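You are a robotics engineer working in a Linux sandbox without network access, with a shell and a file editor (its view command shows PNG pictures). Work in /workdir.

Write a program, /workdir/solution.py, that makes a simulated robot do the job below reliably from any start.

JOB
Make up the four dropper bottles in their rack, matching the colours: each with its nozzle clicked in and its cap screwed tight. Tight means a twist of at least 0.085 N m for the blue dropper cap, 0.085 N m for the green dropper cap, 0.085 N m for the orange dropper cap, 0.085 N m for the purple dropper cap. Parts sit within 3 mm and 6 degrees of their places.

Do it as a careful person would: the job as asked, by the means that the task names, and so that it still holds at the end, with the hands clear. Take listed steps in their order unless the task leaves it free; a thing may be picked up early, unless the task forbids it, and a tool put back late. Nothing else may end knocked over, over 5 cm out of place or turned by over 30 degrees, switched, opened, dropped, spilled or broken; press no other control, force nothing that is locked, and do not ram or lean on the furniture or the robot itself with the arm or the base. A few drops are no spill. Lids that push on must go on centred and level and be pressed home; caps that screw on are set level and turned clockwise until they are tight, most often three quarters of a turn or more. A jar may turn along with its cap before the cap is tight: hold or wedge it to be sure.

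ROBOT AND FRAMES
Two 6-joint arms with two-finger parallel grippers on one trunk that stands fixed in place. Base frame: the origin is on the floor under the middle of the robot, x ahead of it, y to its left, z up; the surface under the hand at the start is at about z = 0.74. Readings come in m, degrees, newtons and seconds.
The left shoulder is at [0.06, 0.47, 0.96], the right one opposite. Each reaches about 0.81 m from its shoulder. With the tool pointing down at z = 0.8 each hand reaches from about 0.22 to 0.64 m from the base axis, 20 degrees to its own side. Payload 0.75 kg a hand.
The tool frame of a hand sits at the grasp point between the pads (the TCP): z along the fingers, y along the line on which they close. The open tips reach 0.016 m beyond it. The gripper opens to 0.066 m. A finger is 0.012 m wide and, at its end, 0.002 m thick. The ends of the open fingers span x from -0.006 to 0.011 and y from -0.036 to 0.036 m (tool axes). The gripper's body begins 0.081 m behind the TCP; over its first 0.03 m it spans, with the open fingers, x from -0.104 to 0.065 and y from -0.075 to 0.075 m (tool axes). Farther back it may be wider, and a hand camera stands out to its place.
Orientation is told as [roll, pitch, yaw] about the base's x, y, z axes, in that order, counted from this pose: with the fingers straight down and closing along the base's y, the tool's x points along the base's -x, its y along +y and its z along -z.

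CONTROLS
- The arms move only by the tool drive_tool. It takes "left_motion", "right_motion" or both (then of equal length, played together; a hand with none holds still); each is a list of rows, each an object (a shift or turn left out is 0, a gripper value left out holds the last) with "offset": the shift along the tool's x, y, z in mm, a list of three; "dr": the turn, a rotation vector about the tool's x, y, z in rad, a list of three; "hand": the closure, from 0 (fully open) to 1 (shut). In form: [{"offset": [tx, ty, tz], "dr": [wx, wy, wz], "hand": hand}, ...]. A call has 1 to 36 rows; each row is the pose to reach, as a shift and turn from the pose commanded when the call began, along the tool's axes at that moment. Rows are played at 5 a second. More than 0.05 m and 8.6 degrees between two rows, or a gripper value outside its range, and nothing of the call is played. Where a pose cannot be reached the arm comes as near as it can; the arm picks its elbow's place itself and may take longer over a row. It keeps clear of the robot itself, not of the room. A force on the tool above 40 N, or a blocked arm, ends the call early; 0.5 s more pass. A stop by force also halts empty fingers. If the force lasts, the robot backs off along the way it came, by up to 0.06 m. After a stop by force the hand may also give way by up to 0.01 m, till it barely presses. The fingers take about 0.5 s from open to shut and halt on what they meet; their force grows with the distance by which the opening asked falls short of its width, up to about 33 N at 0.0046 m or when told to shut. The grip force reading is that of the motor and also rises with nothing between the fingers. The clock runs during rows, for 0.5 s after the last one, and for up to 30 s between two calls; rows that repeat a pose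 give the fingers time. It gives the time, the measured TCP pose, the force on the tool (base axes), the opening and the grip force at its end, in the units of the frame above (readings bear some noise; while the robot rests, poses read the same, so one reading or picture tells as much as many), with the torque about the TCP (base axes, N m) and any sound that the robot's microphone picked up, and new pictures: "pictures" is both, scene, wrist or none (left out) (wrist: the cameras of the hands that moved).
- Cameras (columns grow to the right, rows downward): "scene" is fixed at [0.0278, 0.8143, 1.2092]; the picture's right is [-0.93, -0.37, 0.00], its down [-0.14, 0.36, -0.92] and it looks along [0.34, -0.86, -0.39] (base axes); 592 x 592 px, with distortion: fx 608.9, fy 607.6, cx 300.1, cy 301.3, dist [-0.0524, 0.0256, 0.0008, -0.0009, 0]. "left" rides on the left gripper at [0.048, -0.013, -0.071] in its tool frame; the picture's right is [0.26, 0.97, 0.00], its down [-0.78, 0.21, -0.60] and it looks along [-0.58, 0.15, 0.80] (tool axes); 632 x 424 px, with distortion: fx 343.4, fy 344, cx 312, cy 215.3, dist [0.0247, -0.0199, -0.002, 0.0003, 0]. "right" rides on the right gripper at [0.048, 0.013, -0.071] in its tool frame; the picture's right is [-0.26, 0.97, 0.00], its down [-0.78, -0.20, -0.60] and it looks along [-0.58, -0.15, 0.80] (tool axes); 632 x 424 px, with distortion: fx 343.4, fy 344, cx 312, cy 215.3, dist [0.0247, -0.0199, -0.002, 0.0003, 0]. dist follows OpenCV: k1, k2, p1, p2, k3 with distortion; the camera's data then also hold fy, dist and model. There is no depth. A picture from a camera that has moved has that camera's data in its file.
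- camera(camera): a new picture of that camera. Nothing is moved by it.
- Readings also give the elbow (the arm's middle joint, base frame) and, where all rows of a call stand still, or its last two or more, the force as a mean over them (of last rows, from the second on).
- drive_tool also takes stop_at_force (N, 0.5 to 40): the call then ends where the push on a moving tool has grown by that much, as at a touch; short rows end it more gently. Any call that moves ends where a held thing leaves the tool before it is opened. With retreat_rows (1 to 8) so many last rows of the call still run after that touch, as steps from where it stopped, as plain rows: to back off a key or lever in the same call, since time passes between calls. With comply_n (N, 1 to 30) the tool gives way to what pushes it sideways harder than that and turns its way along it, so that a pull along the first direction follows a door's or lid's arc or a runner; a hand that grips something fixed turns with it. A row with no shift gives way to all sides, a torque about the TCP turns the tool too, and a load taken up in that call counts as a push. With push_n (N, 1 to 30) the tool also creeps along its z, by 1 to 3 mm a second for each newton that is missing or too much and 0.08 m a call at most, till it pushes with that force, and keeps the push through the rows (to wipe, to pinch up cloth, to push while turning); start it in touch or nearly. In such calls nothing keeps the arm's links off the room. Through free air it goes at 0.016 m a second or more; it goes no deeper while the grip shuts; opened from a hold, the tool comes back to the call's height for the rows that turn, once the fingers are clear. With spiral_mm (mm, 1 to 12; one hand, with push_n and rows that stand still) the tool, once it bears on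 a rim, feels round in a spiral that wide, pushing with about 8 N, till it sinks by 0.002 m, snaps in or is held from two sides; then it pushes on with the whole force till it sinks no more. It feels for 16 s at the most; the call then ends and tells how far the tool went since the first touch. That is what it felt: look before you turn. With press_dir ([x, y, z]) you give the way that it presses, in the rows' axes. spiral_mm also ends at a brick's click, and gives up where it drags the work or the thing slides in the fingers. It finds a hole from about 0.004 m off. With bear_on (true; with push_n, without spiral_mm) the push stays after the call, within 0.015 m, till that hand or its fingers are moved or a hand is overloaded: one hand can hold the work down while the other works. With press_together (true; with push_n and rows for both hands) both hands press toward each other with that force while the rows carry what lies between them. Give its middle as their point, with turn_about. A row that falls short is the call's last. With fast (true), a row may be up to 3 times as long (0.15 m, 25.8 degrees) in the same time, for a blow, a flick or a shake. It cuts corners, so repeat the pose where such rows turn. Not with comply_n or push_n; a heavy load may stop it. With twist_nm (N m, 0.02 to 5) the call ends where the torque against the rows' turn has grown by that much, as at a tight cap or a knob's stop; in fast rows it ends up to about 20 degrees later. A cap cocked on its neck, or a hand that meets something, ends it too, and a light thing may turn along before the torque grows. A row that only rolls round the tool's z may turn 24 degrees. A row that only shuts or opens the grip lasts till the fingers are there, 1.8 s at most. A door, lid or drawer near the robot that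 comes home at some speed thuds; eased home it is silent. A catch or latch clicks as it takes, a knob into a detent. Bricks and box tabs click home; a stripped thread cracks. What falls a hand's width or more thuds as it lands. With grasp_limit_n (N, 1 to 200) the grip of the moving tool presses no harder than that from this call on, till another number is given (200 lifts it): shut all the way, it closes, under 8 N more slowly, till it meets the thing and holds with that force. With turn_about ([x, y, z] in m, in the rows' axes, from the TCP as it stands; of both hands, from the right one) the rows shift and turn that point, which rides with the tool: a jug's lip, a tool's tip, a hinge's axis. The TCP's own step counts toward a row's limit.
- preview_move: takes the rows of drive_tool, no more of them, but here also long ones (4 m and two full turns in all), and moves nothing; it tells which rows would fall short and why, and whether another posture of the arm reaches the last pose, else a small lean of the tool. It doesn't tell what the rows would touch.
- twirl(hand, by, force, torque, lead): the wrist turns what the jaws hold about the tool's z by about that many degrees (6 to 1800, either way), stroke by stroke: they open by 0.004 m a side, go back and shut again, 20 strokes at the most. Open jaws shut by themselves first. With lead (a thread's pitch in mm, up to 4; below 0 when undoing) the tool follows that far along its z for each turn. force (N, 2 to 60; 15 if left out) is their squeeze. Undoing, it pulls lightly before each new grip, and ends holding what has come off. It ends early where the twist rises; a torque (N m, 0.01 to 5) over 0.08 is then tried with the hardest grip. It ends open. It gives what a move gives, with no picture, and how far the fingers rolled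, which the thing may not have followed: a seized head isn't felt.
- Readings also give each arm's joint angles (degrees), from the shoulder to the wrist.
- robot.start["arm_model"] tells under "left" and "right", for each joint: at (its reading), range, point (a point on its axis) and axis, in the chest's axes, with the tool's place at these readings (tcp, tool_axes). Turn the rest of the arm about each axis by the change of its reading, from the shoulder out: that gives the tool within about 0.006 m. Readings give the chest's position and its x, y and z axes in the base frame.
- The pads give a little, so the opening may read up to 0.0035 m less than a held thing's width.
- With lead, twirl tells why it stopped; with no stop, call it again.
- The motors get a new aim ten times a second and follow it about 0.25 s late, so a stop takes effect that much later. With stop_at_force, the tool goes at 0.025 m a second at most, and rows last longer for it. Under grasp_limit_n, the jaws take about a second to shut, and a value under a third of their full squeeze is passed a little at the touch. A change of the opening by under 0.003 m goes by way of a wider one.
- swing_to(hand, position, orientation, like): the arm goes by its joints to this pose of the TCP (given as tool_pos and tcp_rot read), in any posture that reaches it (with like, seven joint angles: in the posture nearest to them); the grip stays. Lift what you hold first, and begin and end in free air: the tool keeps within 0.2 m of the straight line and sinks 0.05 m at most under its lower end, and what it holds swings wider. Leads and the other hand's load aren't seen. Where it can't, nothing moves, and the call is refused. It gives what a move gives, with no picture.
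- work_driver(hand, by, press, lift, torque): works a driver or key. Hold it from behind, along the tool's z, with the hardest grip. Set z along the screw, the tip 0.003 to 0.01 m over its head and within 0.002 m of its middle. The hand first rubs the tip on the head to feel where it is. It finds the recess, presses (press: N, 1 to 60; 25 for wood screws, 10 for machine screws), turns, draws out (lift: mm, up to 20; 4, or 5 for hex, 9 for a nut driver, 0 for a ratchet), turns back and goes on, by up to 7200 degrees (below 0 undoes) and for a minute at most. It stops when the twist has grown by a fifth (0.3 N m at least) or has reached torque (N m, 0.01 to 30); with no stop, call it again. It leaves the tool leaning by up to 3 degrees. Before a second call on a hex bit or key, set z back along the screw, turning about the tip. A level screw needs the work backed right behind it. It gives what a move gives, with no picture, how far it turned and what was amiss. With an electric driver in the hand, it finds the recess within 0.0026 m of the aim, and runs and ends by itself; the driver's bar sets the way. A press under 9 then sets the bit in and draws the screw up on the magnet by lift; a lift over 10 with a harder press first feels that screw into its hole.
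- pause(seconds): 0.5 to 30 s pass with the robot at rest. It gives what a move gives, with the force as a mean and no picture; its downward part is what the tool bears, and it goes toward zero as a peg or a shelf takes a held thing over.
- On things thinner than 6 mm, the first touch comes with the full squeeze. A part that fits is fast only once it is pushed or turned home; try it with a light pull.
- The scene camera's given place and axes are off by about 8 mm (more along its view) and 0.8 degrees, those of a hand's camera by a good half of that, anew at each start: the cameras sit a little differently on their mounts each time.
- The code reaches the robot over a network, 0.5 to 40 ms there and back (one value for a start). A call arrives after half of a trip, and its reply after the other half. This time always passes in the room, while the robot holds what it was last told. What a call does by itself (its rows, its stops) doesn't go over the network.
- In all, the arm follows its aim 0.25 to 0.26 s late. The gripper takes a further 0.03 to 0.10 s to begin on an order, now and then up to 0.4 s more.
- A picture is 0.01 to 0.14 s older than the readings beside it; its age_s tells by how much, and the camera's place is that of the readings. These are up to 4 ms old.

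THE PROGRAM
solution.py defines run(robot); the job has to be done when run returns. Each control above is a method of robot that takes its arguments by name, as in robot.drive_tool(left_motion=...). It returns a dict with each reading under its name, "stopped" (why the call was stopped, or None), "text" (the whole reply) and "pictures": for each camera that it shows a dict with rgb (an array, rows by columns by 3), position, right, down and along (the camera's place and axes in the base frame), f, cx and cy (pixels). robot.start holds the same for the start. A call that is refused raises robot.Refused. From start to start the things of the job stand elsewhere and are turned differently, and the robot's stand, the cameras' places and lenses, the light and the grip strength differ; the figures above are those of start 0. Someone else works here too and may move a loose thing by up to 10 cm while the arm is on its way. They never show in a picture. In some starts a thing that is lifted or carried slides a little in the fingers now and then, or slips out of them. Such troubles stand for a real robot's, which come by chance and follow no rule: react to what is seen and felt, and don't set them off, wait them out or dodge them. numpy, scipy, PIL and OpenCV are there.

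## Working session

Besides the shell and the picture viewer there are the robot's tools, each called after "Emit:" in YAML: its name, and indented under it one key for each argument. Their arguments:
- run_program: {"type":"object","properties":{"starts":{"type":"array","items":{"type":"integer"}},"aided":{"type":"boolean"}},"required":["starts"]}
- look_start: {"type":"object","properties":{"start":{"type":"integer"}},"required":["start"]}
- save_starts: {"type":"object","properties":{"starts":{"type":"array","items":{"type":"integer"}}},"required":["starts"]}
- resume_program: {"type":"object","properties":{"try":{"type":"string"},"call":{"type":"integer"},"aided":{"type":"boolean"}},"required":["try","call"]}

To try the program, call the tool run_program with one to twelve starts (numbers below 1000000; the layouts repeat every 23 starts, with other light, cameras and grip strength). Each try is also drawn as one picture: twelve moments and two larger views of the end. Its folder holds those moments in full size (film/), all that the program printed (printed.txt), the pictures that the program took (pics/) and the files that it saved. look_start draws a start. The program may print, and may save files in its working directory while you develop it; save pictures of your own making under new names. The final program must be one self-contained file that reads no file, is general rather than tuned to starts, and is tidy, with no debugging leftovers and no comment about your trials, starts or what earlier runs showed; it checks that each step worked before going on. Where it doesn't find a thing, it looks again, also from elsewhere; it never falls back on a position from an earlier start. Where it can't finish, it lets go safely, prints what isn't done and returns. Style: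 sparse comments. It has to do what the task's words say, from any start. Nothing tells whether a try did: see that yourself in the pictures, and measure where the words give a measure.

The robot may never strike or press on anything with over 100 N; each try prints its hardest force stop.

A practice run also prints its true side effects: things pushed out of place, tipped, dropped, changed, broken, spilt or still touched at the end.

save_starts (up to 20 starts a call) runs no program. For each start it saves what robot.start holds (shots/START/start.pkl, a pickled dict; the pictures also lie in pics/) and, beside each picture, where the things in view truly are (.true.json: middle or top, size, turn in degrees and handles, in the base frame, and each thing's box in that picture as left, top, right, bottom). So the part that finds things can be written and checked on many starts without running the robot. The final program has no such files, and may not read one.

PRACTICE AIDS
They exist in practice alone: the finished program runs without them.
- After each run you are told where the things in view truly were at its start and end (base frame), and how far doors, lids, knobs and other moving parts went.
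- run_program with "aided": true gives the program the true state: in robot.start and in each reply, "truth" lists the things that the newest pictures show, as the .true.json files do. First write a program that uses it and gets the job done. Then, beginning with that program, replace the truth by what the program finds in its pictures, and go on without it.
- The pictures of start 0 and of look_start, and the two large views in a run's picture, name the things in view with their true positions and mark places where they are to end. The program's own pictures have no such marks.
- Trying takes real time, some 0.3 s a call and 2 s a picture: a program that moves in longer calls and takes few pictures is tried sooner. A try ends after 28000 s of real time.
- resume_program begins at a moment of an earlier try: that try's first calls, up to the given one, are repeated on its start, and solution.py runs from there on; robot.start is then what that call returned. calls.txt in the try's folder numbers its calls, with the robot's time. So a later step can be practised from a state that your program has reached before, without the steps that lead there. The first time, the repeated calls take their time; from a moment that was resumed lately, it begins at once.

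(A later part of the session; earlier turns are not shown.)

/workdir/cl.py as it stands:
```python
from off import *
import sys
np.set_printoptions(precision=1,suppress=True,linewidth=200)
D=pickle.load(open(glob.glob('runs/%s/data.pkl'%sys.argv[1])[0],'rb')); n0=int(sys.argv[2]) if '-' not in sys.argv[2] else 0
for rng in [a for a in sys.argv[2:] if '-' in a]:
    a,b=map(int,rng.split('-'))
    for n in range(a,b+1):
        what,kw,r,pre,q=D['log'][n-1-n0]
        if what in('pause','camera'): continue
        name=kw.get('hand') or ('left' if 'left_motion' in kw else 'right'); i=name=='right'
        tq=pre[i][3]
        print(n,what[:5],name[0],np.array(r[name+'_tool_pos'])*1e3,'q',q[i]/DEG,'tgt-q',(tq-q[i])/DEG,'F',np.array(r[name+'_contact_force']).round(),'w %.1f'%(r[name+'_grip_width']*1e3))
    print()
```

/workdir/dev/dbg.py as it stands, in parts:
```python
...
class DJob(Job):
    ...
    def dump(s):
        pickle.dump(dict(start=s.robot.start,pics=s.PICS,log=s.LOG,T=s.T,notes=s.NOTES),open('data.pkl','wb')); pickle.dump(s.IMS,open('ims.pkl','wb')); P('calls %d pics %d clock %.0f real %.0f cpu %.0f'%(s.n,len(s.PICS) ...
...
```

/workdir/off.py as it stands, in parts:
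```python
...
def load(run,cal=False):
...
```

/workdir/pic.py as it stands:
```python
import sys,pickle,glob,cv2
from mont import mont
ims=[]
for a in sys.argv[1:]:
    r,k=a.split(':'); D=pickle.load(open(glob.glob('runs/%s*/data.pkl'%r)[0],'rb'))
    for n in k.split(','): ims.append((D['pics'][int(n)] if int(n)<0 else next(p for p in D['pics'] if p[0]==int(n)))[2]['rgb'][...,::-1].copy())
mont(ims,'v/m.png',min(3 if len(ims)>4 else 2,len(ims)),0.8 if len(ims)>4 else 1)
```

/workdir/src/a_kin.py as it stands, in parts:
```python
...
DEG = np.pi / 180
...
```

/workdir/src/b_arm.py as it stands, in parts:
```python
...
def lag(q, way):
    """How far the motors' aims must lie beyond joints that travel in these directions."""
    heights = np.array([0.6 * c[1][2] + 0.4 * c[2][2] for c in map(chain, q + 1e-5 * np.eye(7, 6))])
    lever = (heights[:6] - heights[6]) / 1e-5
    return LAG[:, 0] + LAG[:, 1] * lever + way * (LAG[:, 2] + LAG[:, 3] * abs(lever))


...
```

```bash
cd /workdir; python cl.py 043_start89 514-538 249-307; python cl.py 043_start73 589-611; python pic.py 043_start89:248,518,311,565
```

```text
514 swing r [ 497.3 -300.5 1018.1] q [21.5  6.9 92.4 -0.7 57.8 -0. ] tgt-q [-0.2 -0.   0.1  0.3 -0.1 -0.2] F [-9. -4. -3.] w 23.7
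515 swing r [400.9  79.1 888.1] q [58.4 39.2 74.6 -1.5 23.2 -0.1] tgt-q [-0.6  0.1 -0.   0.4 -0.1 -0.3] F [ -7. -12.   2.] w 23.7
516 swing r [399.   66.2 811.8] q [57.9 46.2 74.3 -1.5 23.2 -0. ] tgt-q [-0.1  0.1  0.3  0.4 -0.1 -0.4] F [2. 2. 5.] w 23.7
519 drive r [407.2  80.6 782.5] q [58.  52.6 67.5 -1.8 24.1  0.6] tgt-q [-0.   0.1 -0.2  0.5 -0.1 -0.7] F [ -8. -14.   4.] w 23.7
520 drive r [410.5  88.5 774.2] q [58.  55.2 64.2 -1.  24.5 -0.5] tgt-q [-0.   0.   0.1 -0.4 -0.   0.4] F [-10. -14.   4.] w 23.7
521 drive r [411.5  90.3 772.3] q [58.  55.8 63.4 -1.  24.6 -0.5] tgt-q [-0.1 -0.2  0.3 -0.4 -0.   0.4] F [ -8. -14.   3.] w 23.7
522 drive r [411.5  87.9 770.7] q [57.9 55.8 63.3 -0.5 25.5 -1. ] tgt-q [ 0.1 -0.2  0.4 -0.8 -0.9  1. ] F [-5. -8. -1.] w 23.7
523 drive r [413.9  89.1 773.1] q [57.8 55.8 63.1 -1.3 25.1 -0.4] tgt-q [ 0.1 -0.2  0.7 -0.1 -0.5  0.4] F [ 2.  1. -5.] w 23.7
524 drive r [411.6  87.1 768.4] q [57.9 56.1 63.  -0.9 25.9 -0.4] tgt-q [ 0.1 -0.5  0.7 -0.5 -1.2  0.4] F [-4. -8.  4.] w 23.7
525 drive r [410.3  87.9 768.5] q [58.  56.1 62.9 -1.1 26.1  0.1] tgt-q [-0.1 -0.5  0.8 -0.2 -1.4 -0.2] F [ 4.  6. -7.] w 23.7
526 drive r [412.2  90.1 773.7] q [58.  55.7 63.  -1.5 25.3 -0.2] tgt-q [-0.1 -0.1  0.7  0.2 -0.7  0.2] F [ 6.  9. -7.] w 23.7
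527 drive r [411.1  86.5 767.5] q [58.  56.1 63.  -1.5 26.1 -0.2] tgt-q [ 0.  -0.5  0.7  0.1 -1.5  0.1] F [ -6. -10.   5.] w 23.7
528 drive r [410.9  86.6 767.7] q [58.  56.1 62.9 -1.3 26.3 -0.4] tgt-q [-0.  -0.   0.1 -0.1 -0.2  0.2] F [0. 1. 0.] w 13.6
529 drive r [410.9  86.9 768.1] q [58.  56.1 62.9 -1.2 26.2 -0.6] tgt-q [ 0.   0.   0.1 -0.3 -0.1  0.4] F [-6. -9. -1.] w 23.0
530 drive r [412.4  88.6 771.6] q [57.9 56.1 62.4 -1.4 26.5  0.1] tgt-q [ 0.  -0.1  0.6  0.1 -0.1 -0.5] F [ 6. 11. -8.] w 23.0
531 drive r [411.7  87.7 770.4] q [58.  56.1 62.5 -1.8 26.7  0.5] tgt-q [-0.1 -0.1  0.5  0.5 -0.3 -0.9] F [-2. -2.  3.] w 23.0
532 drive r [409.5  85.1 766.3] q [58.  56.3 62.5 -1.2 27.6 -0.4] tgt-q [-0.  -0.3  0.4 -0.2 -1.1 -0. ] F [ -9. -13.   4.] w 23.0
533 drive r [411.2  85.7 768. ] q [58.  56.2 62.5 -1.7 27.3 -0.2] tgt-q [ 0.  -0.2  0.5  0.4 -0.8 -0.2] F [ 3.  4. -7.] w 23.0
534 drive r [411.8  89.4 772.1] q [58.1 56.1 62.2 -1.8 26.6  0. ] tgt-q [-0.1 -0.1  0.7  0.4 -0.2 -0.4] F [ 8. 13. -7.] w 23.0
535 drive r [409.   85.1 765.4] q [58.1 56.4 62.3 -1.6 27.9 -1. ] tgt-q [-0.1 -0.4  0.6  0.3 -1.5  0.6] F [ -8. -12.   4.] w 23.0
536 drive r [412.3  86.2 767.9] q [58.1 56.3 62.3 -3.  27.1  0.4] tgt-q [-0.1 -0.4  0.6  1.6 -0.6 -0.8] F [ 4.  6. -6.] w 23.0
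537 drive r [412.4  87.1 768.5] q [58.1 56.4 62.1 -2.9 27.2  0.6] tgt-q [-0.  -0.1  0.2 -0.  -0.1 -0.2] F [ 4.  5. -2.] w 0.0
538 drive r [412.5  87.3 768.8] q [58.1 56.4 62.1 -2.9 27.1  0.6] tgt-q [-0.  -0.   0.2 -0.   0.  -0.2] F [-3. -4. -2.] w 0.0

249 drive l [456.7 -61.8 816.3] q [-53.7  52.1  60.9   2.4  32.2   2.4] tgt-q [ 0.2 -0.2  0.3 -0.3 -0.5  0.4] F [-10.  14.   3.] w 28.5
250 drive l [457.  -61.2 805. ] q [-53.6  53.   61.5   2.7  30.5   2.4] tgt-q [ 0.2 -0.3 -0.2 -0.5  0.3  0.5] F [-3.  5.  3.] w 28.5
251 drive l [456.4 -60.3 805.1] q [-53.6  52.9  61.6   2.6  30.8   2.6] tgt-q [ 0.1 -0.2 -0.3 -0.4 -0.   0.3] F [ 1. -2. -8.] w 28.5
252 drive l [458.5 -61.6 810.6] q [-53.5  52.5  61.5   2.6  30.6   2.8] tgt-q [ 0.1  0.1 -0.1 -0.5  0.2  0.1] F [ 3. -4. -7.] w 28.5
253 drive l [457.9 -61.7 811.1] q [-53.5  52.5  61.3   2.1  31.    3.2] tgt-q [ 0.1  0.2  0.   0.  -0.2 -0.3] F [-3.  3.  0.] w 28.5
254 drive l [459.  -60.1 804.2] q [-53.5  53.2  61.3   2.9  30.6   2.3] tgt-q [ 0.  -0.5  0.1 -0.7  0.2  0.5] F [-11.  13.   2.] w 28.5
255 drive l [457.3 -59.7 804.3] q [-53.6  53.3  60.8   2.9  31.8   2.2] tgt-q [ 0.1 -0.6  0.5 -0.7 -1.1  0.7] F [ 1. -1. -7.] w 28.5
256 drive l [457.8 -62.4 811.2] q [-53.6  52.7  60.9   2.5  31.3   2.6] tgt-q [ 0.1  0.   0.4 -0.3 -0.5  0.2] F [ 10. -13.  -6.] w 28.5
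257 drive l [457.7 -59.3 807.1] q [-53.6  52.7  61.7   3.2  30.9   2.4] tgt-q [ 0.1  0.  -0.3 -1.1 -0.1  0.5] F [ 2. -2.  5.] w 28.5
258 drive l [457.4 -60.2 808.6] q [-53.6  52.5  61.7   2.8  30.8   2.9] tgt-q [ 0.1  0.1 -0.3 -0.6 -0.1 -0. ] F [ 3. -3. -7.] w 28.5
259 drive l [456.8 -59.4 804.4] q [-53.6  52.9  61.6   2.9  30.9   2.8] tgt-q [ 0.  -0.4  0.  -0.1 -0.1  0.1] F [ 2. -3.  5.] w 28.5
260 drive l [456.9 -59.6 804. ] q [-53.6  53.   61.7   2.9  30.7   2.8] tgt-q [ 0.  -0.  -0.  -0.1  0.1  0.1] F [-0.  2.  7.] w 28.5
261 drive l [458.8 -61.2 816.6] q [-53.4  52.1  60.8   1.8  32.1   3.8] tgt-q [ 0.  -0.   0.  -0.2 -0.3 -0.1] F [ 1. -2. -8.] w 28.5
262 drive l [458.7 -62.2 807.1] q [-53.4  53.2  60.8   1.5  30.9   4.1] tgt-q [ 0.  -0.3  0.1  0.1  0.1 -0.3] F [ 0. -1.  4.] w 28.5
263 drive l [458.  -60.7 807.2] q [-53.4  53.   60.8   1.8  31.6   4. ] tgt-q [ 0.1 -0.1  0.1 -0.2 -0.6 -0.3] F [ 4. -5. -7.] w 28.5
264 drive l [459.3 -62.6 811. ] q [-53.4  52.8  60.9   1.9  30.9   3.7] tgt-q [ 0.1  0.1  0.  -0.3  0.1  0. ] F [ 1. -3. -7.] w 28.5
265 drive l [458.6 -60.8 806.9] q [-53.3  53.2  60.6   1.6  31.7   4.2] tgt-q [-0.  -0.3  0.3  0.  -0.7 -0.4] F [-12.  14.   2.] w 28.5
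266 drive l [459.5 -62.5 809. ] q [-53.4  53.1  60.6   1.7  31.1   3.6] tgt-q [ 0.  -0.2  0.3 -0.1 -0.1  0.2] F [  9. -12.  -7.] w 28.5
267 drive l [459.  -61.7 808.6] q [-53.4  53.1  60.6   1.7  31.4   3.5] tgt-q [ 0.  -0.2  0.3 -0.1 -0.4  0.2] F [-1.  0. -2.] w 28.5
268 drive l [459.  -62.1 808.9] q [-53.4  53.1  60.6   1.5  31.4   3.5] tgt-q [ 0.  -0.2  0.3  0.  -0.4  0.2] F [ 2. -2. -1.] w 28.5
269 drive l [458.  -59.8 802.1] q [-53.4  53.6  60.5   1.9  31.8   3.1] tgt-q [ 0.  -0.5  0.  -0.4 -0.4  0.4] F [-6.  9.  2.] w 28.5
270 drive l [458.2 -60.5 803.7] q [-53.4  53.6  60.2   1.7  32.1   3.3] tgt-q [-0.   0.   0.3  0.2 -0.3 -0.2] F [ 1. -2. -1.] w 28.5
271 drive l [461.5 -64.8 805.1] q [-53.5  53.6  60.9   2.8  28.9   2.2] tgt-q [ 0.   0.9  0.1 -0.7  0.3  0.7] F [-0.  2. 12.] w 28.5
272 drive l [461.6 -64.8 804.6] q [-53.4  53.7  60.9   2.   28.9   3.2] tgt-q [-0.1  0.8  0.2  0.1  0.3 -0.2] F [-9. 14. 19.] w 28.5
273 drive l [461.1 -64.6 804.6] q [-53.4  53.7  60.8   2.   29.2   3.1] tgt-q [ 0.   0.   0.1  0.  -0.3  0. ] F [-7.  9.  8.] w 28.5
274 drive l [455.9 -57.6 814.8] q [-53.4  51.5  62.3   2.   31.7   3.1] tgt-q [ 0.1  0.5 -1.2 -0.1 -0.   0.2] F [ 4. -7. -6.] w 28.5
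275 drive l [456.5 -59.1 805.6] q [-53.4  52.6  62.2   1.5  30.3   3.5] tgt-q [ 0.1  0.2 -1.   0.3  0.5 -0.1] F [-6.  8.  3.] w 28.5
276 drive l [459.3 -60.2 806.5] q [-53.3  53.   61.1   1.7  31.    3.5] tgt-q [-0.  -0.3  0.1  0.2 -0.1 -0.2] F [-10.  13.   3.] w 28.5
277 drive l [460.2 -59.9 809.8] q [-53.3  52.7  61.1   2.2  31.1   3.4] tgt-q [-0.   0.   0.1 -0.3 -0.3 -0.1] F [  9. -12.  -6.] w 28.5
278 drive l [460.8 -60.5 810.8] q [-53.3  52.6  61.4   2.2  30.5   3.5] tgt-q [-0.   0.2 -0.2 -0.3  0.3 -0.1] F [  9. -12.  -2.] w 28.5
279 drive l [460.2 -60.5 809.9] q [-53.3  52.6  61.5   2.   30.3   3.4] tgt-q [-0.   0.1 -0.3 -0.2  0.5 -0. ] F [ 1. -2.  3.] w 28.5
280 drive l [458.2 -59.  808.1] q [-53.3  52.6  61.4   1.9  31.3   3.4] tgt-q [ 0.   0.1 -0.2 -0.1 -0.5 -0.1] F [-4.  5. -2.] w 28.5
281 drive l [457.9 -63.1 810.5] q [-53.6  52.6  61.4   2.1  30.3   2.8] tgt-q [ 0.3  0.1 -0.2 -0.3  0.6  0.5] F [0. 1. 2.] w 28.5
282 drive l [459.9 -61.1 811.8] q [-53.5  52.6  61.    2.9  31.2   3.4] tgt-q [ 0.2  0.1  0.2 -1.1 -0.4 -0. ] F [-1. -0. -0.] w 28.5
283 drive l [459.9 -61.5 809.9] q [-53.5  52.8  60.9   2.7  30.9   3.3] tgt-q [ 0.2 -0.1  0.2 -0.9 -0.1  0. ] F [-2.  2.  3.] w 28.5
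284 drive l [458.  -59.2 804.7] q [-53.5  53.   61.6   2.6  30.8   3.6] tgt-q [-0.  -0.1 -0.6  0.1  0.1 -0.3] F [ 1. -3.  6.] w 28.5
285 drive l [458.1 -59.4 804.7] q [-53.5  53.   61.3   2.9  31.    3.4] tgt-q [ 0.  -0.1 -0.4 -0.1 -0.1 -0.1] F [-11.  13.   6.] w 28.5
286 drive l [456.7 -59.7 816.5] q [-53.3  51.6  61.8   0.8  31.6   4.9] tgt-q [-0.2  0.2 -0.5  0.7 -0.  -1. ] F [ 12. -17.  -6.] w 28.5
287 drive l [456.8 -57.8 807.7] q [-53.3  52.1  62.7   1.3  30.1   4.4] tgt-q [-0.2  0.5 -1.3  0.2  0.6 -0.5] F [ 0. -1.  5.] w 28.5
288 drive l [456.5 -57.9 805. ] q [-53.3  52.4  62.7   1.1  30.    4.4] tgt-q [-0.2  0.2 -1.2  0.3  0.7 -0.4] F [-10.  14.   4.] w 28.5
289 drive l [455.7 -62.8 807.4] q [-53.6  53.   60.8   1.2  31.5   4. ] tgt-q [ 0.1 -0.4  0.6  0.3 -0.7 -0.1] F [-10.  15.   3.] w 28.5
290 drive l [459.3 -59.3 811.1] q [-53.2  52.6  60.9   1.7  32.    3.8] tgt-q [-0.2  0.   0.6 -0.2 -1.3  0.1] F [ 10. -16.  -6.] w 28.5
291 drive l [460.4 -61.7 811.6] q [-53.2  52.7  60.8   1.4  31.1   3.4] tgt-q [-0.2 -0.1  0.6  0.1 -0.4  0.5] F [-0.  1.  3.] w 28.5
292 drive l [456.3 -61.1 805.5] q [-53.4  53.2  60.8   1.   31.7   3.5] tgt-q [-0.1 -0.5  0.6  0.4 -1.   0.5] F [-8. 11.  4.] w 28.5
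293 drive l [459.6 -60.8 808.4] q [-53.2  53.1  60.4   1.2  31.8   3.4] tgt-q [-0.3 -0.5  1.   0.2 -1.1  0.6] F [ 6. -9. -7.] w 28.5
294 drive l [459.  -60.7 810.9] q [-53.2  52.9  60.3   0.7  32.4   4. ] tgt-q [-0.3 -0.2  1.1  0.7 -1.6 -0. ] F [ 5. -6. -1.] w 28.5
295 drive l [456.7 -62.4 808.8] q [-53.4  53.   60.5   0.7  32.    3.7] tgt-q [-0.1 -0.4  1.   0.8 -1.3  0.3] F [-1.  0.  3.] w 28.5
296 drive l [455.7 -61.5 805.6] q [-53.4  53.2  60.5   0.7  32.1   3.4] tgt-q [ 0.  -0.2 -0.1 -0.  -0.1  0.3] F [ 5. -5.  6.] w 28.5
297 drive l [456.2 -61.3 805.3] q [-53.4  53.3  60.6   0.6  31.9   3.5] tgt-q [-0.  -0.  -0.2  0.   0.1  0.2] F [ 2. -2.  7.] w 28.5
298 drive l [456.3 -61.6 818. ] q [-53.6  51.5  61.9   2.1  31.2   2.8] tgt-q [ 0.1  0.4 -0.7  0.1  0.5 -0. ] F [ 13. -17.  -5.] w 28.5
299 drive l [456.1 -59.9 808.1] q [-53.6  52.4  62.2   2.7  30.5   2.4] tgt-q [ 0.1  0.4 -0.9 -0.5  0.3  0.4] F [0. 1. 3.] w 28.5
300 drive l [457.6 -60.  806.7] q [-53.6  52.4  62.5   2.9  29.4   2.3] tgt-q [ 0.   0.3 -1.3 -0.8  1.4  0.5] F [1. 1. 4.] w 28.5
301 drive l [455.8 -62.2 812.5] q [-53.7  51.9  62.7   2.5  29.5   2.5] tgt-q [ 0.2  0.9 -1.4 -0.3  1.3  0.3] F [ 11. -15.  -6.] w 28.5
302 drive l [456.8 -62.5 812.3] q [-53.7  51.8  63.1   2.9  28.5   2.4] tgt-q [ 0.2  0.9 -1.8 -0.7  2.3  0.5] F [ 2. -4.  3.] w 28.5
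303 drive l [455.8 -60.9 807.8] q [-53.7  52.1  63.2   2.9  28.6   2.5] tgt-q [ 0.2  0.6 -2.  -0.8  2.2  0.3] F [-7.  9.  2.] w 28.5
304 drive l [457.9 -63.2 817.2] q [-53.7  51.4  63.2   2.9  28.3   2.9] tgt-q [ 0.1  1.3 -1.9 -0.7  2.5 -0.1] F [ 10. -15.  -6.] w 28.5
305 drive l [458.  -62.6 814.6] q [-53.7  51.6  63.3   3.2  28.1   2.5] tgt-q [ 0.1  1.1 -2.  -1.   2.7  0.4] F [-2.  4.  4.] w 28.5
306 drive l [456.7 -61.4 808. ] q [-53.8  52.2  63.1   3.6  28.4   2.1] tgt-q [ 0.2  0.5 -1.8 -1.4  2.3  0.7] F [-7. 10.  3.] w 28.5
307 drive l [457.  -63.1 815.1] q [-53.8  51.6  63.1   3.2  28.5   2.3] tgt-q [ 0.2  1.1 -1.8 -1.   2.3  0.5] F [ 11. -15.  -7.] w 28.5

589 drive r [463.1  13.9 825.2] q [50.3 50.2 58.5 -0.1 48.5 -0.6] tgt-q [ 0.1 -0.  -0.4  0.2  0.1 -0.1] F [-10. -13.   4.] w 20.8
590 drive r [466.3  16.  825.4] q [ 54.3  54.5  50.3 -15.9  57.3  40.4] tgt-q [ 0.5 -0.4  0.9 -0.4 -0.4  0.4] F [-11. -18.   6.] w 20.8
591 drive r [465.5  16.4 825.9] q [ 56.   58.8  41.9 -20.6  66.1  56.3] tgt-q [ 0.4  0.2 -0.4  0.1  0.5  0.5] F [ -7. -14.   6.] w 20.8
592 drive r [465.5  16.5 826. ] q [ 56.   58.8  41.9 -20.6  66.1  56.3] tgt-q [-0.  -0.   0.1 -0.  -0.   0. ] F [ 5.  6. -1.] w 20.8
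593 drive r [465.1  17.1 827.3] q [ 56.   58.8  41.5 -20.3  66.5  56.1] tgt-q [-0.  -0.1  0.5 -0.3 -0.4  0.3] F [ -8. -12.  -2.] w 31.8
594 drive r [465.2  16.3 824.9] q [ 44.5  59.   41.6  20.3  66.4 -57.8] tgt-q [-0.1 -0.1  0.2 -0.  -0.1 -0. ] F [-16. -16.   1.] w 31.8
595 drive r [465.2  16.4 824.8] q [ 44.5  59.   41.5  20.3  66.4 -57.8] tgt-q [-0.1 -0.1  0.2 -0.  -0.1 -0. ] F [-17. -14.   2.] w 31.8
596 drive r [466.5  13.8 824.2] q [ 44.3  59.   41.5  19.8  66.7 -58. ] tgt-q [ 0.1 -0.2  0.2  0.4 -0.5  0.1] F [ 6.  6. -1.] w 31.8
597 drive r [466.1  15.  825.5] q [ 44.4  58.9  41.6  19.9  66.5 -58. ] tgt-q [-0.   0.   0.1  0.3 -0.2  0.1] F [-10.  -9.  -1.] w 31.8
598 drive r [466.4  16.1 826.9] q [ 44.4  59.   41.2  20.   66.6 -57.8] tgt-q [-0.  -0.1  0.4 -0.1 -0.2 -0.2] F [-8. -8. -0.] w 20.6
599 drive r [464.7  12.8 824.8] q [ 47.9  51.1  57.    8.9  50.4 -22.8] tgt-q [ 0.2  0.2 -0.7  0.   0.4  0.5] F [ 9.  9. -0.] w 20.3
600 drive r [465.1  15.  824.2] q [52.5 51.7 55.9 -9.5 51.1 21. ] tgt-q [ 0.2 -0.3  0.4  0.1 -0.4  0.5] F [-11. -14.   7.] w 20.3
601 drive r [465.3  15.9 824.6] q [ 56.   59.   41.7 -20.4  66.4  56.4] tgt-q [ 0.5  0.  -0.1 -0.2  0.1  0.4] F [-3. -8.  7.] w 20.3
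602 drive r [465.5  16.  824.7] q [ 55.9  59.1  41.4 -20.3  66.6  56.1] tgt-q [ 0.  -0.1  0.3 -0.1 -0.2  0.3] F [-4. -7. -0.] w 20.3
603 drive r [466.1  16.7 825.2] q [ 55.9  59.1  41.4 -20.2  66.3  56. ] tgt-q [ 0.1 -0.1  0.3 -0.2  0.1  0.4] F [-4. -6. -1.] w 31.8
604 drive r [464.6  16.1 823.5] q [ 44.5  58.7  42.5  20.4  65.7 -58. ] tgt-q [-0.1  0.2 -0.7 -0.1  0.6  0.1] F [-16. -16.   1.] w 31.8
605 drive r [464.6  16.2 823.6] q [ 44.5  58.6  42.6  20.5  65.6 -58. ] tgt-q [-0.1  0.2 -0.8 -0.2  0.7  0.2] F [-16. -15.   1.] w 31.8
606 drive r [467.2  16.7 826.5] q [ 44.5  58.7  41.8  20.   65.8 -57.9] tgt-q [-0.1  0.2 -0.1  0.3  0.5 -0. ] F [16. 14. -4.] w 31.8
607 drive r [463.2  11.8 817.6] q [ 44.4  58.6  43.6  20.1  65.5 -58. ] tgt-q [-0.   0.3 -1.9  0.2  0.8  0.2] F [16. 16. -2.] w 31.8
608 drive r [467.8  17.2 829.3] q [ 44.4  58.2  42.5  20.4  65.1 -58. ] tgt-q [-0.   0.7 -0.8 -0.1  1.2  0.1] F [ 4.  2. -6.] w 31.8
609 drive r [463.6  12.8 819.7] q [ 44.4  58.1  44.4  20.5  64.6 -58.6] tgt-q [ 0.   0.8 -2.6 -0.2  1.6  0.7] F [5. 4. 3.] w 31.8
610 drive r [468.5  19.9 836.1] q [ 44.4  57.1  43.6  21.1  63.7 -58.6] tgt-q [-0.   1.8 -1.9 -0.8  2.5  0.7] F [ 3.  2. -6.] w 31.8
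611 drive r [468.   18.7 833.4] q [ 44.3  57.1  44.2  21.3  63.4 -58.9] tgt-q [ 0.1  0.  -0.6 -0.2  0.3  0.4] F [16. 16. -2.] w 31.8
```

```bash
cd /workdir; cat > t64.py <<'EOF'
from off import *
rows=[]
for r in sorted(glob.glob('runs/043_*/data.pkl'))+sorted(glob.glob('runs/039_*/data.pkl')):
    D=pickle.load(open(r,'rb')); Lg=D['log']
    for n in range(len(Lg)-1):
        what,kw,rep,pre,q=Lg[n]
        if what not in('swing_to','drive_tool'): continue
        name=kw.get('hand') or ('left' if 'left_motion' in kw else 'right'); i=int(name=='right')
        aim0,q0,way,tgt,trim,push=pre[i]; aim1=Lg[n+1][3][i][0]
        if what=='swing_to': aim1=aim0
        nxt=Lg[n+1]
        if nxt[0]=='swing_to' and nxt[1]['hand']==name and what!='swing_to': continue
        rows.append(dict(run=r[5:-9],n=n+1,arm=i,what=what,rows=len(kw.get(name+'_motion',[])),grip='grasp_limit_n' in kw,aim0=aim0,aim1=aim1,q0=q0,q1=q[i],way=way,push=push.any(),sag=lag(q[i],0),fr=lag(q[i],1)-lag(q[i],0),tgt=tgt,w=rep[name+'_grip_width']))
pickle.dump(rows,open('/tmp/rows.pkl','wb')); print(len(rows))
EOF
python t64.py; cat > t65.py <<'EOF'
import pickle,numpy as np
np.set_printoptions(precision=2,suppress=True,linewidth=200); DEG=np.pi/180
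R=pickle.load(open('/tmp/rows.pkl','rb'))
for run in sorted({r['run'] for r in R}):
  for arm in(0,1):
    out=[]
    for j in (0,1,2,3,4):
        S=[r for r in R if r['run']==run and r['arm']==arm and r['what']=='swing_to' and abs(r['q1'][j]-r['q0'][j])>2*DEG]
        y=np.array([(r['aim1']-r['q1'])[j] for r in S]); A=np.array([[r['sag'][j],r['fr'][j]*np.sign(r['q1'][j]-r['q0'][j])] for r in S]); A[:,0]+=1e-9
        x=np.linalg.lstsq(A,y,rcond=None)[0]; out.append('%4.2f %4.2f (%.2f)'%(x[0] if j else 0,x[1],np.std(y-A@x)/DEG))
    print(run,arm,' | '.join(out))
EOF
python t65.py
```

```text
13931
039_start49 0 0.00 -0.01 (0.19) | 0.98 0.98 (0.10) | 1.07 1.14 (0.17) | 0.90 0.95 (0.26) | 1.18 1.14 (0.21)
039_start49 1 0.00 0.37 (0.13) | 0.99 0.97 (0.10) | 1.05 0.95 (0.14) | 0.82 1.09 (0.25) | 1.34 1.08 (0.19)
039_start53 0 0.00 -0.44 (0.22) | 0.99 1.04 (0.11) | 1.00 0.98 (0.16) | 1.55 0.76 (0.26) | 0.45 0.99 (0.19)
039_start53 1 0.00 0.62 (0.14) | 0.99 0.99 (0.10) | 1.02 1.08 (0.15) | 0.45 0.65 (0.49) | 1.06 0.80 (0.21)
039_start60 0 0.00 -0.00 (0.20) | 0.99 1.02 (0.11) | 1.08 1.03 (0.18) | 1.09 1.16 (0.19) | 0.59 1.10 (0.19)
039_start60 1 0.00 0.69 (0.15) | 0.94 0.94 (0.13) | 1.16 1.00 (0.24) | 1.73 1.43 (0.59) | 1.27 1.17 (0.23)
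039_start61 0 0.00 0.22 (0.15) | 0.97 0.96 (0.09) | 1.08 1.02 (0.13) | 0.85 2.87 (2.27) | 1.03 0.95 (0.19)
039_start61 1 0.00 -0.07 (0.17) | 0.99 0.95 (0.12) | 0.94 1.06 (0.22) | 1.23 0.83 (0.21) | 1.55 1.06 (0.22)
039_start62 0 0.00 0.24 (0.16) | 0.99 1.02 (0.10) | 1.07 0.96 (0.16) | 0.32 0.98 (0.37) | 0.99 0.92 (0.19)
039_start62 1 0.00 0.34 (0.17) | 0.99 0.94 (0.11) | 0.93 0.81 (0.18) | 1.90 1.22 (0.67) | 1.61 0.91 (0.21)
039_start65 0 0.00 0.16 (0.18) | 0.99 0.98 (0.12) | 0.97 0.91 (0.18) | 1.11 0.89 (0.20) | 1.06 1.16 (0.18)
039_start65 1 0.00 0.32 (0.14) | 0.94 0.94 (0.16) | 1.06 0.88 (0.18) | 1.33 0.69 (0.19) | 0.79 0.82 (0.21)
043_start70 0 0.00 -0.05 (0.18) | 0.98 0.97 (0.11) | 0.98 1.01 (0.18) | 1.18 0.80 (0.23) | 0.99 0.96 (0.18)
043_start70 1 0.00 0.02 (0.15) | 0.98 0.92 (0.25) | 0.96 0.81 (0.17) | 1.09 0.51 (0.63) | 0.89 0.74 (0.20)
043_start71 0 0.00 0.05 (0.21) | 0.95 0.92 (0.18) | 1.03 0.89 (0.18) | 1.28 0.70 (0.29) | 0.69 0.76 (0.21)
043_start71 1 0.00 0.95 (0.17) | 1.00 1.00 (0.10) | 1.03 1.09 (0.15) | 2.18 0.54 (0.32) | 1.30 1.07 (0.17)
043_start73 0 0.00 0.08 (0.18) | 1.00 1.01 (0.11) | 0.99 0.98 (0.18) | 1.09 0.76 (0.29) | 1.20 1.09 (0.19)
043_start73 1 0.00 0.55 (0.14) | 0.97 0.97 (0.10) | 1.07 1.01 (0.14) | 1.12 0.23 (0.76) | 1.26 0.88 (0.20)
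043_start75 0 0.00 0.32 (0.14) | 1.03 1.00 (0.11) | 1.02 1.00 (0.16) | 1.31 0.72 (0.38) | 0.77 1.08 (0.19)
043_start75 1 0.00 0.39 (0.19) | 1.02 1.05 (0.12) | 0.96 0.96 (0.18) | -0.06 1.61 (0.63) | 1.59 1.05 (0.20)
043_start77 0 0.00 -0.38 (0.23) | 0.97 0.97 (0.11) | 1.08 1.11 (0.15) | 1.02 0.63 (0.23) | 1.01 1.14 (0.19)
043_start77 1 0.00 0.62 (0.17) | 0.99 1.00 (0.10) | 0.97 0.94 (0.17) | 1.28 1.25 (0.70) | 1.41 0.86 (0.20)
043_start79 0 0.00 0.50 (0.16) | 1.01 0.95 (0.24) | 1.16 1.14 (0.17) | 0.07 0.98 (0.24) | 0.80 1.13 (0.19)
043_start79 1 0.00 0.57 (0.20) | 0.92 0.89 (0.25) | 1.03 1.03 (0.17) | 1.03 0.53 (0.30) | 0.80 1.07 (0.20)
043_start86 0 0.00 -0.31 (0.20) | 1.00 0.96 (0.11) | 0.99 1.09 (0.19) | 0.55 0.40 (0.39) | 1.32 0.88 (0.20)
043_start86 1 0.00 0.53 (0.17) | 0.98 0.90 (0.26) | 1.03 0.85 (0.17) | 0.78 0.73 (0.29) | 0.98 0.90 (0.22)
043_start89 0 0.00 0.68 (0.14) | 0.99 0.98 (0.09) | 1.02 0.93 (0.14) | 0.32 1.07 (0.46) | 1.11 1.00 (0.17)
043_start89 1 0.00 -0.10 (0.19) | 0.98 1.01 (0.12) | 1.05 0.94 (0.19) | 0.73 1.26 (0.32) | 0.39 0.99 (0.19)
```

```bash
cd /workdir; cat > t66.py <<'EOF'
import pickle,numpy as np
np.set_printoptions(precision=2,suppress=True,linewidth=200); DEG=np.pi/180
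R=pickle.load(open('/tmp/rows.pkl','rb'))
for run,a,b in(('043_start73',604,611),('043_start89',519,537),('043_start89',298,307)):
  for r in R:
    if r['run']==run and a<=r['n']<=b:
        f=lambda aim,q:((aim-q-r['sag'])/r['fr'])[[1,2,4]]
        print(r['n'],r['rows'],'way',r['way'][[1,2,4]],'load0',f(r['aim0'],r['q0']),'asked',f(r['aim1'],r['q0']),'end',f(r['aim1'],r['q1']),'daim',(r['aim1']-r['aim0'])[[1,2,4]]/DEG,'dq',(r['q1']-r['q0'])[[1,2,4]]/DEG,'fr',r['fr'][[1,2,4]]/DEG)
EOF
python t66.py
```

```text
604 14 way [ 1. -1.  1.] load0 [ 0.06 -0.09  0.3 ] asked [ 0.83 -0.32  0.9 ] end [ 1.19 -2.47  3.56] daim [ 0.8  -0.12  0.14] dq [-0.37  1.09 -0.64] fr [1.03 0.51 0.24]
605 2 way [ 1. -1.  1.] load0 [ 1.19 -2.47  3.56] asked [ 1.19 -2.47  3.56] end [ 1.23 -2.65  3.95] daim [-0.  0. -0.] dq [-0.04  0.09 -0.09] fr [1.03 0.51 0.24]
606 2 way [-1. -0. -1.] load0 [ 1.23 -2.64  3.92] asked [-1.15  0.   -1.18] end [-1.23  1.49 -1.98] daim [-2.46  1.34 -1.23] dq [ 0.08 -0.76  0.19] fr [1.04 0.51 0.24]
607 2 way [-0. -0.  1.] load0 [-1.24  1.49 -2.03] asked [-0.01  1.49  2.99] end [ 0.12 -2.04  4.05] daim [1.27 0.   1.19] dq [-0.13  1.79 -0.25] fr [1.03 0.51 0.24]
608 2 way [-1. -0. -1.] load0 [ 0.13 -2.02  3.97] asked [-1.58 -2.02 -4.7 ] end [-1.17  0.1  -2.99] daim [-1.76  0.   -2.11] dq [-0.42 -1.08 -0.42] fr [1.03 0.51 0.24]
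609 2 way [ 1. -0.  1.] load0 [-1.19  0.09 -3.06] asked [1.32 0.09 3.02] end [ 1.42 -3.57  4.92] daim [2.58 0.   1.45] dq [-0.1   1.85 -0.45] fr [1.03 0.51 0.24]
610 2 way [-1. -0. -1.] load0 [ 1.42 -3.54  4.78] asked [-1.4  -3.54 -4.01] end [-0.47 -2.07 -0.41] daim [-2.92  0.   -2.17] dq [-0.96 -0.75 -0.89] fr [1.03 0.51 0.25]
611 2 way [0. 0. 0.] load0 [-0.48 -2.07 -0.42] asked [-0. -0. -0.] end [ 0.04 -1.19  1.31] daim [0.49 1.05 0.1 ] dq [-0.04  0.61 -0.32] fr [1.03 0.51 0.25]
519 4 way [ 1. -1.  1.] load0 [1.1  0.33 0.14] asked [  7.52 -15.24   3.94] end [ 1.06 -1.4   0.72] daim [ 6.42 -7.83  1.2 ] dq [ 6.46 -6.96  1.01] fr [1.   0.5  0.31]
520 3 way [ 1. -1.  1.] load0 [ 1.07 -1.39  0.72] asked [ 3.59 -7.73  2.03] end [ 1.09 -1.26  0.67] daim [ 2.55 -3.2   0.41] dq [ 2.53 -3.27  0.43] fr [1.01 0.5  0.32]
521 2 way [ 1. -1.  1.] load0 [ 1.09 -1.26  0.67] asked [ 1.51 -2.29  0.98] end [ 0.91 -0.7   0.69] daim [ 0.42 -0.52  0.1 ] dq [ 0.61 -0.8   0.09] fr [1.02 0.5  0.32]
522 2 way [ 0. -0.  1.] load0 [ 0.91 -0.71  0.69] asked [-0.   -0.    2.15] end [-0.04  0.19 -0.57] daim [-0.92  0.36  0.46] dq [ 0.04 -0.1   0.85] fr [1.02 0.5  0.31]
523 2 way [-1. -0. -1.] load0 [-0.04  0.2  -0.56] asked [-1.06  0.2  -1.57] end [-1.04  0.64 -0.4 ] daim [-1.04  0.   -0.32] dq [-0.01 -0.22 -0.37] fr [1.02 0.51 0.32]
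524 2 way [ 1. -0.  1.] load0 [-1.05  0.63 -0.41] asked [1.01 0.63 2.65] end [0.72 0.71 0.24] daim [2.1  0.   0.96] dq [ 0.3  -0.04  0.75] fr [1.02 0.5  0.31]
525 2 way [-1. -0. -1.] load0 [0.72 0.71 0.24] asked [-1.26  0.71 -1.56] end [-1.29  0.94 -2.19] daim [-2.02  0.   -0.56] dq [ 0.02 -0.12  0.2 ] fr [1.02 0.5  0.31]
526 2 way [-1. -0. -1.] load0 [-1.28  0.94 -2.17] asked [-1.53  0.94 -2.81] end [-1.17  0.79 -0.49] daim [-0.26  0.   -0.2 ] dq [-0.37  0.08 -0.73] fr [1.02 0.51 0.32]
527 2 way [ 1. -0.  1.] load0 [-1.18  0.79 -0.51] asked [1.08 0.79 2.31] end [ 0.7   0.76 -0.25] daim [2.3  0.   0.88] dq [0.39 0.01 0.8 ] fr [1.02 0.5  0.31]
528 4 way [ 0. -0.  1.] load0 [ 0.7   0.76 -0.25] asked [ 0.    0.   -0.25] end [-0.01  0.21 -0.87] daim [-0.71 -0.38  0.  ] dq [ 0.01 -0.1   0.19] fr [1.02 0.5  0.31]
529 2 way [ 0. -0.  1.] load0 [-0.01  0.21 -0.87] asked [ 0.    0.   -0.87] end [ 0.03 -0.04 -0.58] daim [ 0.01 -0.1   0.  ] dq [-0.03  0.02 -0.09] fr [1.02 0.5  0.31]
530 2 way [-1. -1.  1.] load0 [ 0.04 -0.04 -0.58] asked [-1.13 -0.96  0.49] end [-1.1   0.14 -0.51] daim [-1.19 -0.47  0.33] dq [-0.04 -0.56  0.31] fr [1.02 0.51 0.31]
531 2 way [ 1. -0.  1.] load0 [-1.1   0.14 -0.51] asked [ 1.07 -0.    1.94] end [ 1.06 -0.23  1.38] daim [ 2.21 -0.07  0.76] dq [0.01 0.11 0.18] fr [1.02 0.5  0.31]
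532 2 way [ 1. -0.  1.] load0 [ 1.06 -0.23  1.38] asked [ 1.09 -0.23  2.74] end [ 0.91 -0.33 -0.05] daim [0.03 0.   0.42] dq [0.18 0.05 0.86] fr [1.02 0.5  0.31]
533 2 way [-1. -0. -1.] load0 [ 0.91 -0.33 -0.05] asked [-1.16 -0.33 -2.63] end [-1.11 -0.18 -1.72] daim [-2.11  0.   -0.8 ] dq [-0.06 -0.07 -0.28] fr [1.02 0.5  0.31]
534 2 way [-1. -0. -1.] load0 [-1.1  -0.18 -1.7 ] asked [-1.18 -0.18 -2.1 ] end [-1.07  0.25 -0.01] daim [-0.09  0.   -0.13] dq [-0.12 -0.22 -0.66] fr [1.02 0.51 0.31]
535 2 way [ 1. -0.  1.] load0 [-1.08  0.25 -0.02] asked [1.1  0.25 3.77] end [ 0.77  0.12 -0.39] daim [2.21 0.   1.17] dq [0.33 0.06 1.28] fr [1.02 0.5  0.31]
536 2 way [-1. -0. -1.] load0 [ 0.77  0.13 -0.38] asked [-1.24  0.13 -2.65] end [-1.17  0.13  0.02] daim [-2.05  0.   -0.7 ] dq [-0.07  0.   -0.83] fr [1.02 0.5  0.31]
537 4 way [-0. -0. -1.] load0 [-1.17  0.13  0.02] asked [0.   0.   0.02] end [-0.07  0.48 -0.25] daim [ 1.19 -0.06  0.  ] dq [ 0.07 -0.24  0.08] fr [1.02 0.5  0.31]
298 3 way [-1.  1. -1.] load0 [1.48 0.2  0.83] asked [-2.3   2.06 -1.76] end [-0.63 -0.39  0.56] daim [-3.85  0.96 -0.81] dq [-1.7   1.26 -0.73] fr [1.02 0.51 0.31]
299 2 way [ 1.  1. -1.] load0 [-0.63 -0.39  0.56] asked [ 2.14 -0.19 -2.27] end [ 1.35 -0.78  0.06] daim [ 2.83  0.1  -0.89] dq [ 0.81  0.3  -0.73] fr [1.02 0.51 0.31]
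300 2 way [ 1.  0. -1.] load0 [ 1.35 -0.78  0.06] asked [ 1.38 -0.   -2.48] end [ 1.29 -0.73  0.98] daim [ 0.03  0.4  -0.8 ] dq [ 0.09  0.37 -1.09] fr [1.02 0.51 0.31]
301 2 way [-1.  0. -1.] load0 [ 1.29 -0.73  0.98] asked [-1.19 -0.73  0.39] end [-0.62 -0.94  0.09] daim [-2.53  0.   -0.19] dq [-0.59  0.11  0.1 ] fr [1.02 0.51 0.32]
302 2 way [ 1.  0. -1.] load0 [-0.62 -0.94  0.09] asked [ 1.34 -0.94 -1.24] end [ 1.4  -1.77  1.91] daim [ 2.    0.   -0.42] dq [-0.05  0.42 -1.  ] fr [1.02 0.51 0.32]
303 2 way [ 1.  0. -1.] load0 [ 1.39 -1.78  1.91] asked [ 1.64 -1.78  1.91] end [ 1.37 -2.04  1.37] daim [0.25 0.   0.  ] dq [0.28 0.13 0.17] fr [1.02 0.51 0.32]
304 2 way [-1.  0. -1.] load0 [ 1.37 -2.03  1.37] asked [-1.07 -2.03  0.4 ] end [-0.36 -1.96  1.59] daim [-2.49  0.   -0.31] dq [-0.72 -0.03 -0.38] fr [1.02 0.51 0.32]
305 2 way [1. 0. 1.] load0 [-0.36 -1.97  1.6 ] asked [ 1.64 -1.97  1.41] end [ 1.44 -2.13  1.99] daim [ 2.04  0.   -0.06] dq [ 0.21  0.08 -0.18] fr [1.02 0.51 0.32]
306 2 way [1. 0. 1.] load0 [ 1.44 -2.14  2.  ] asked [ 1.85 -2.14  2.63] end [ 1.26 -1.81  1.46] daim [0.42 0.   0.2 ] dq [ 0.61 -0.17  0.37] fr [1.02 0.51 0.32]
307 2 way [-1.  0.  1.] load0 [ 1.26 -1.8   1.46] asked [-1.12 -1.8   1.46] end [-0.52 -1.75  1.3 ] daim [-2.42  0.    0.  ] dq [-0.61 -0.02  0.05] fr [1.02 0.51 0.32]
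```

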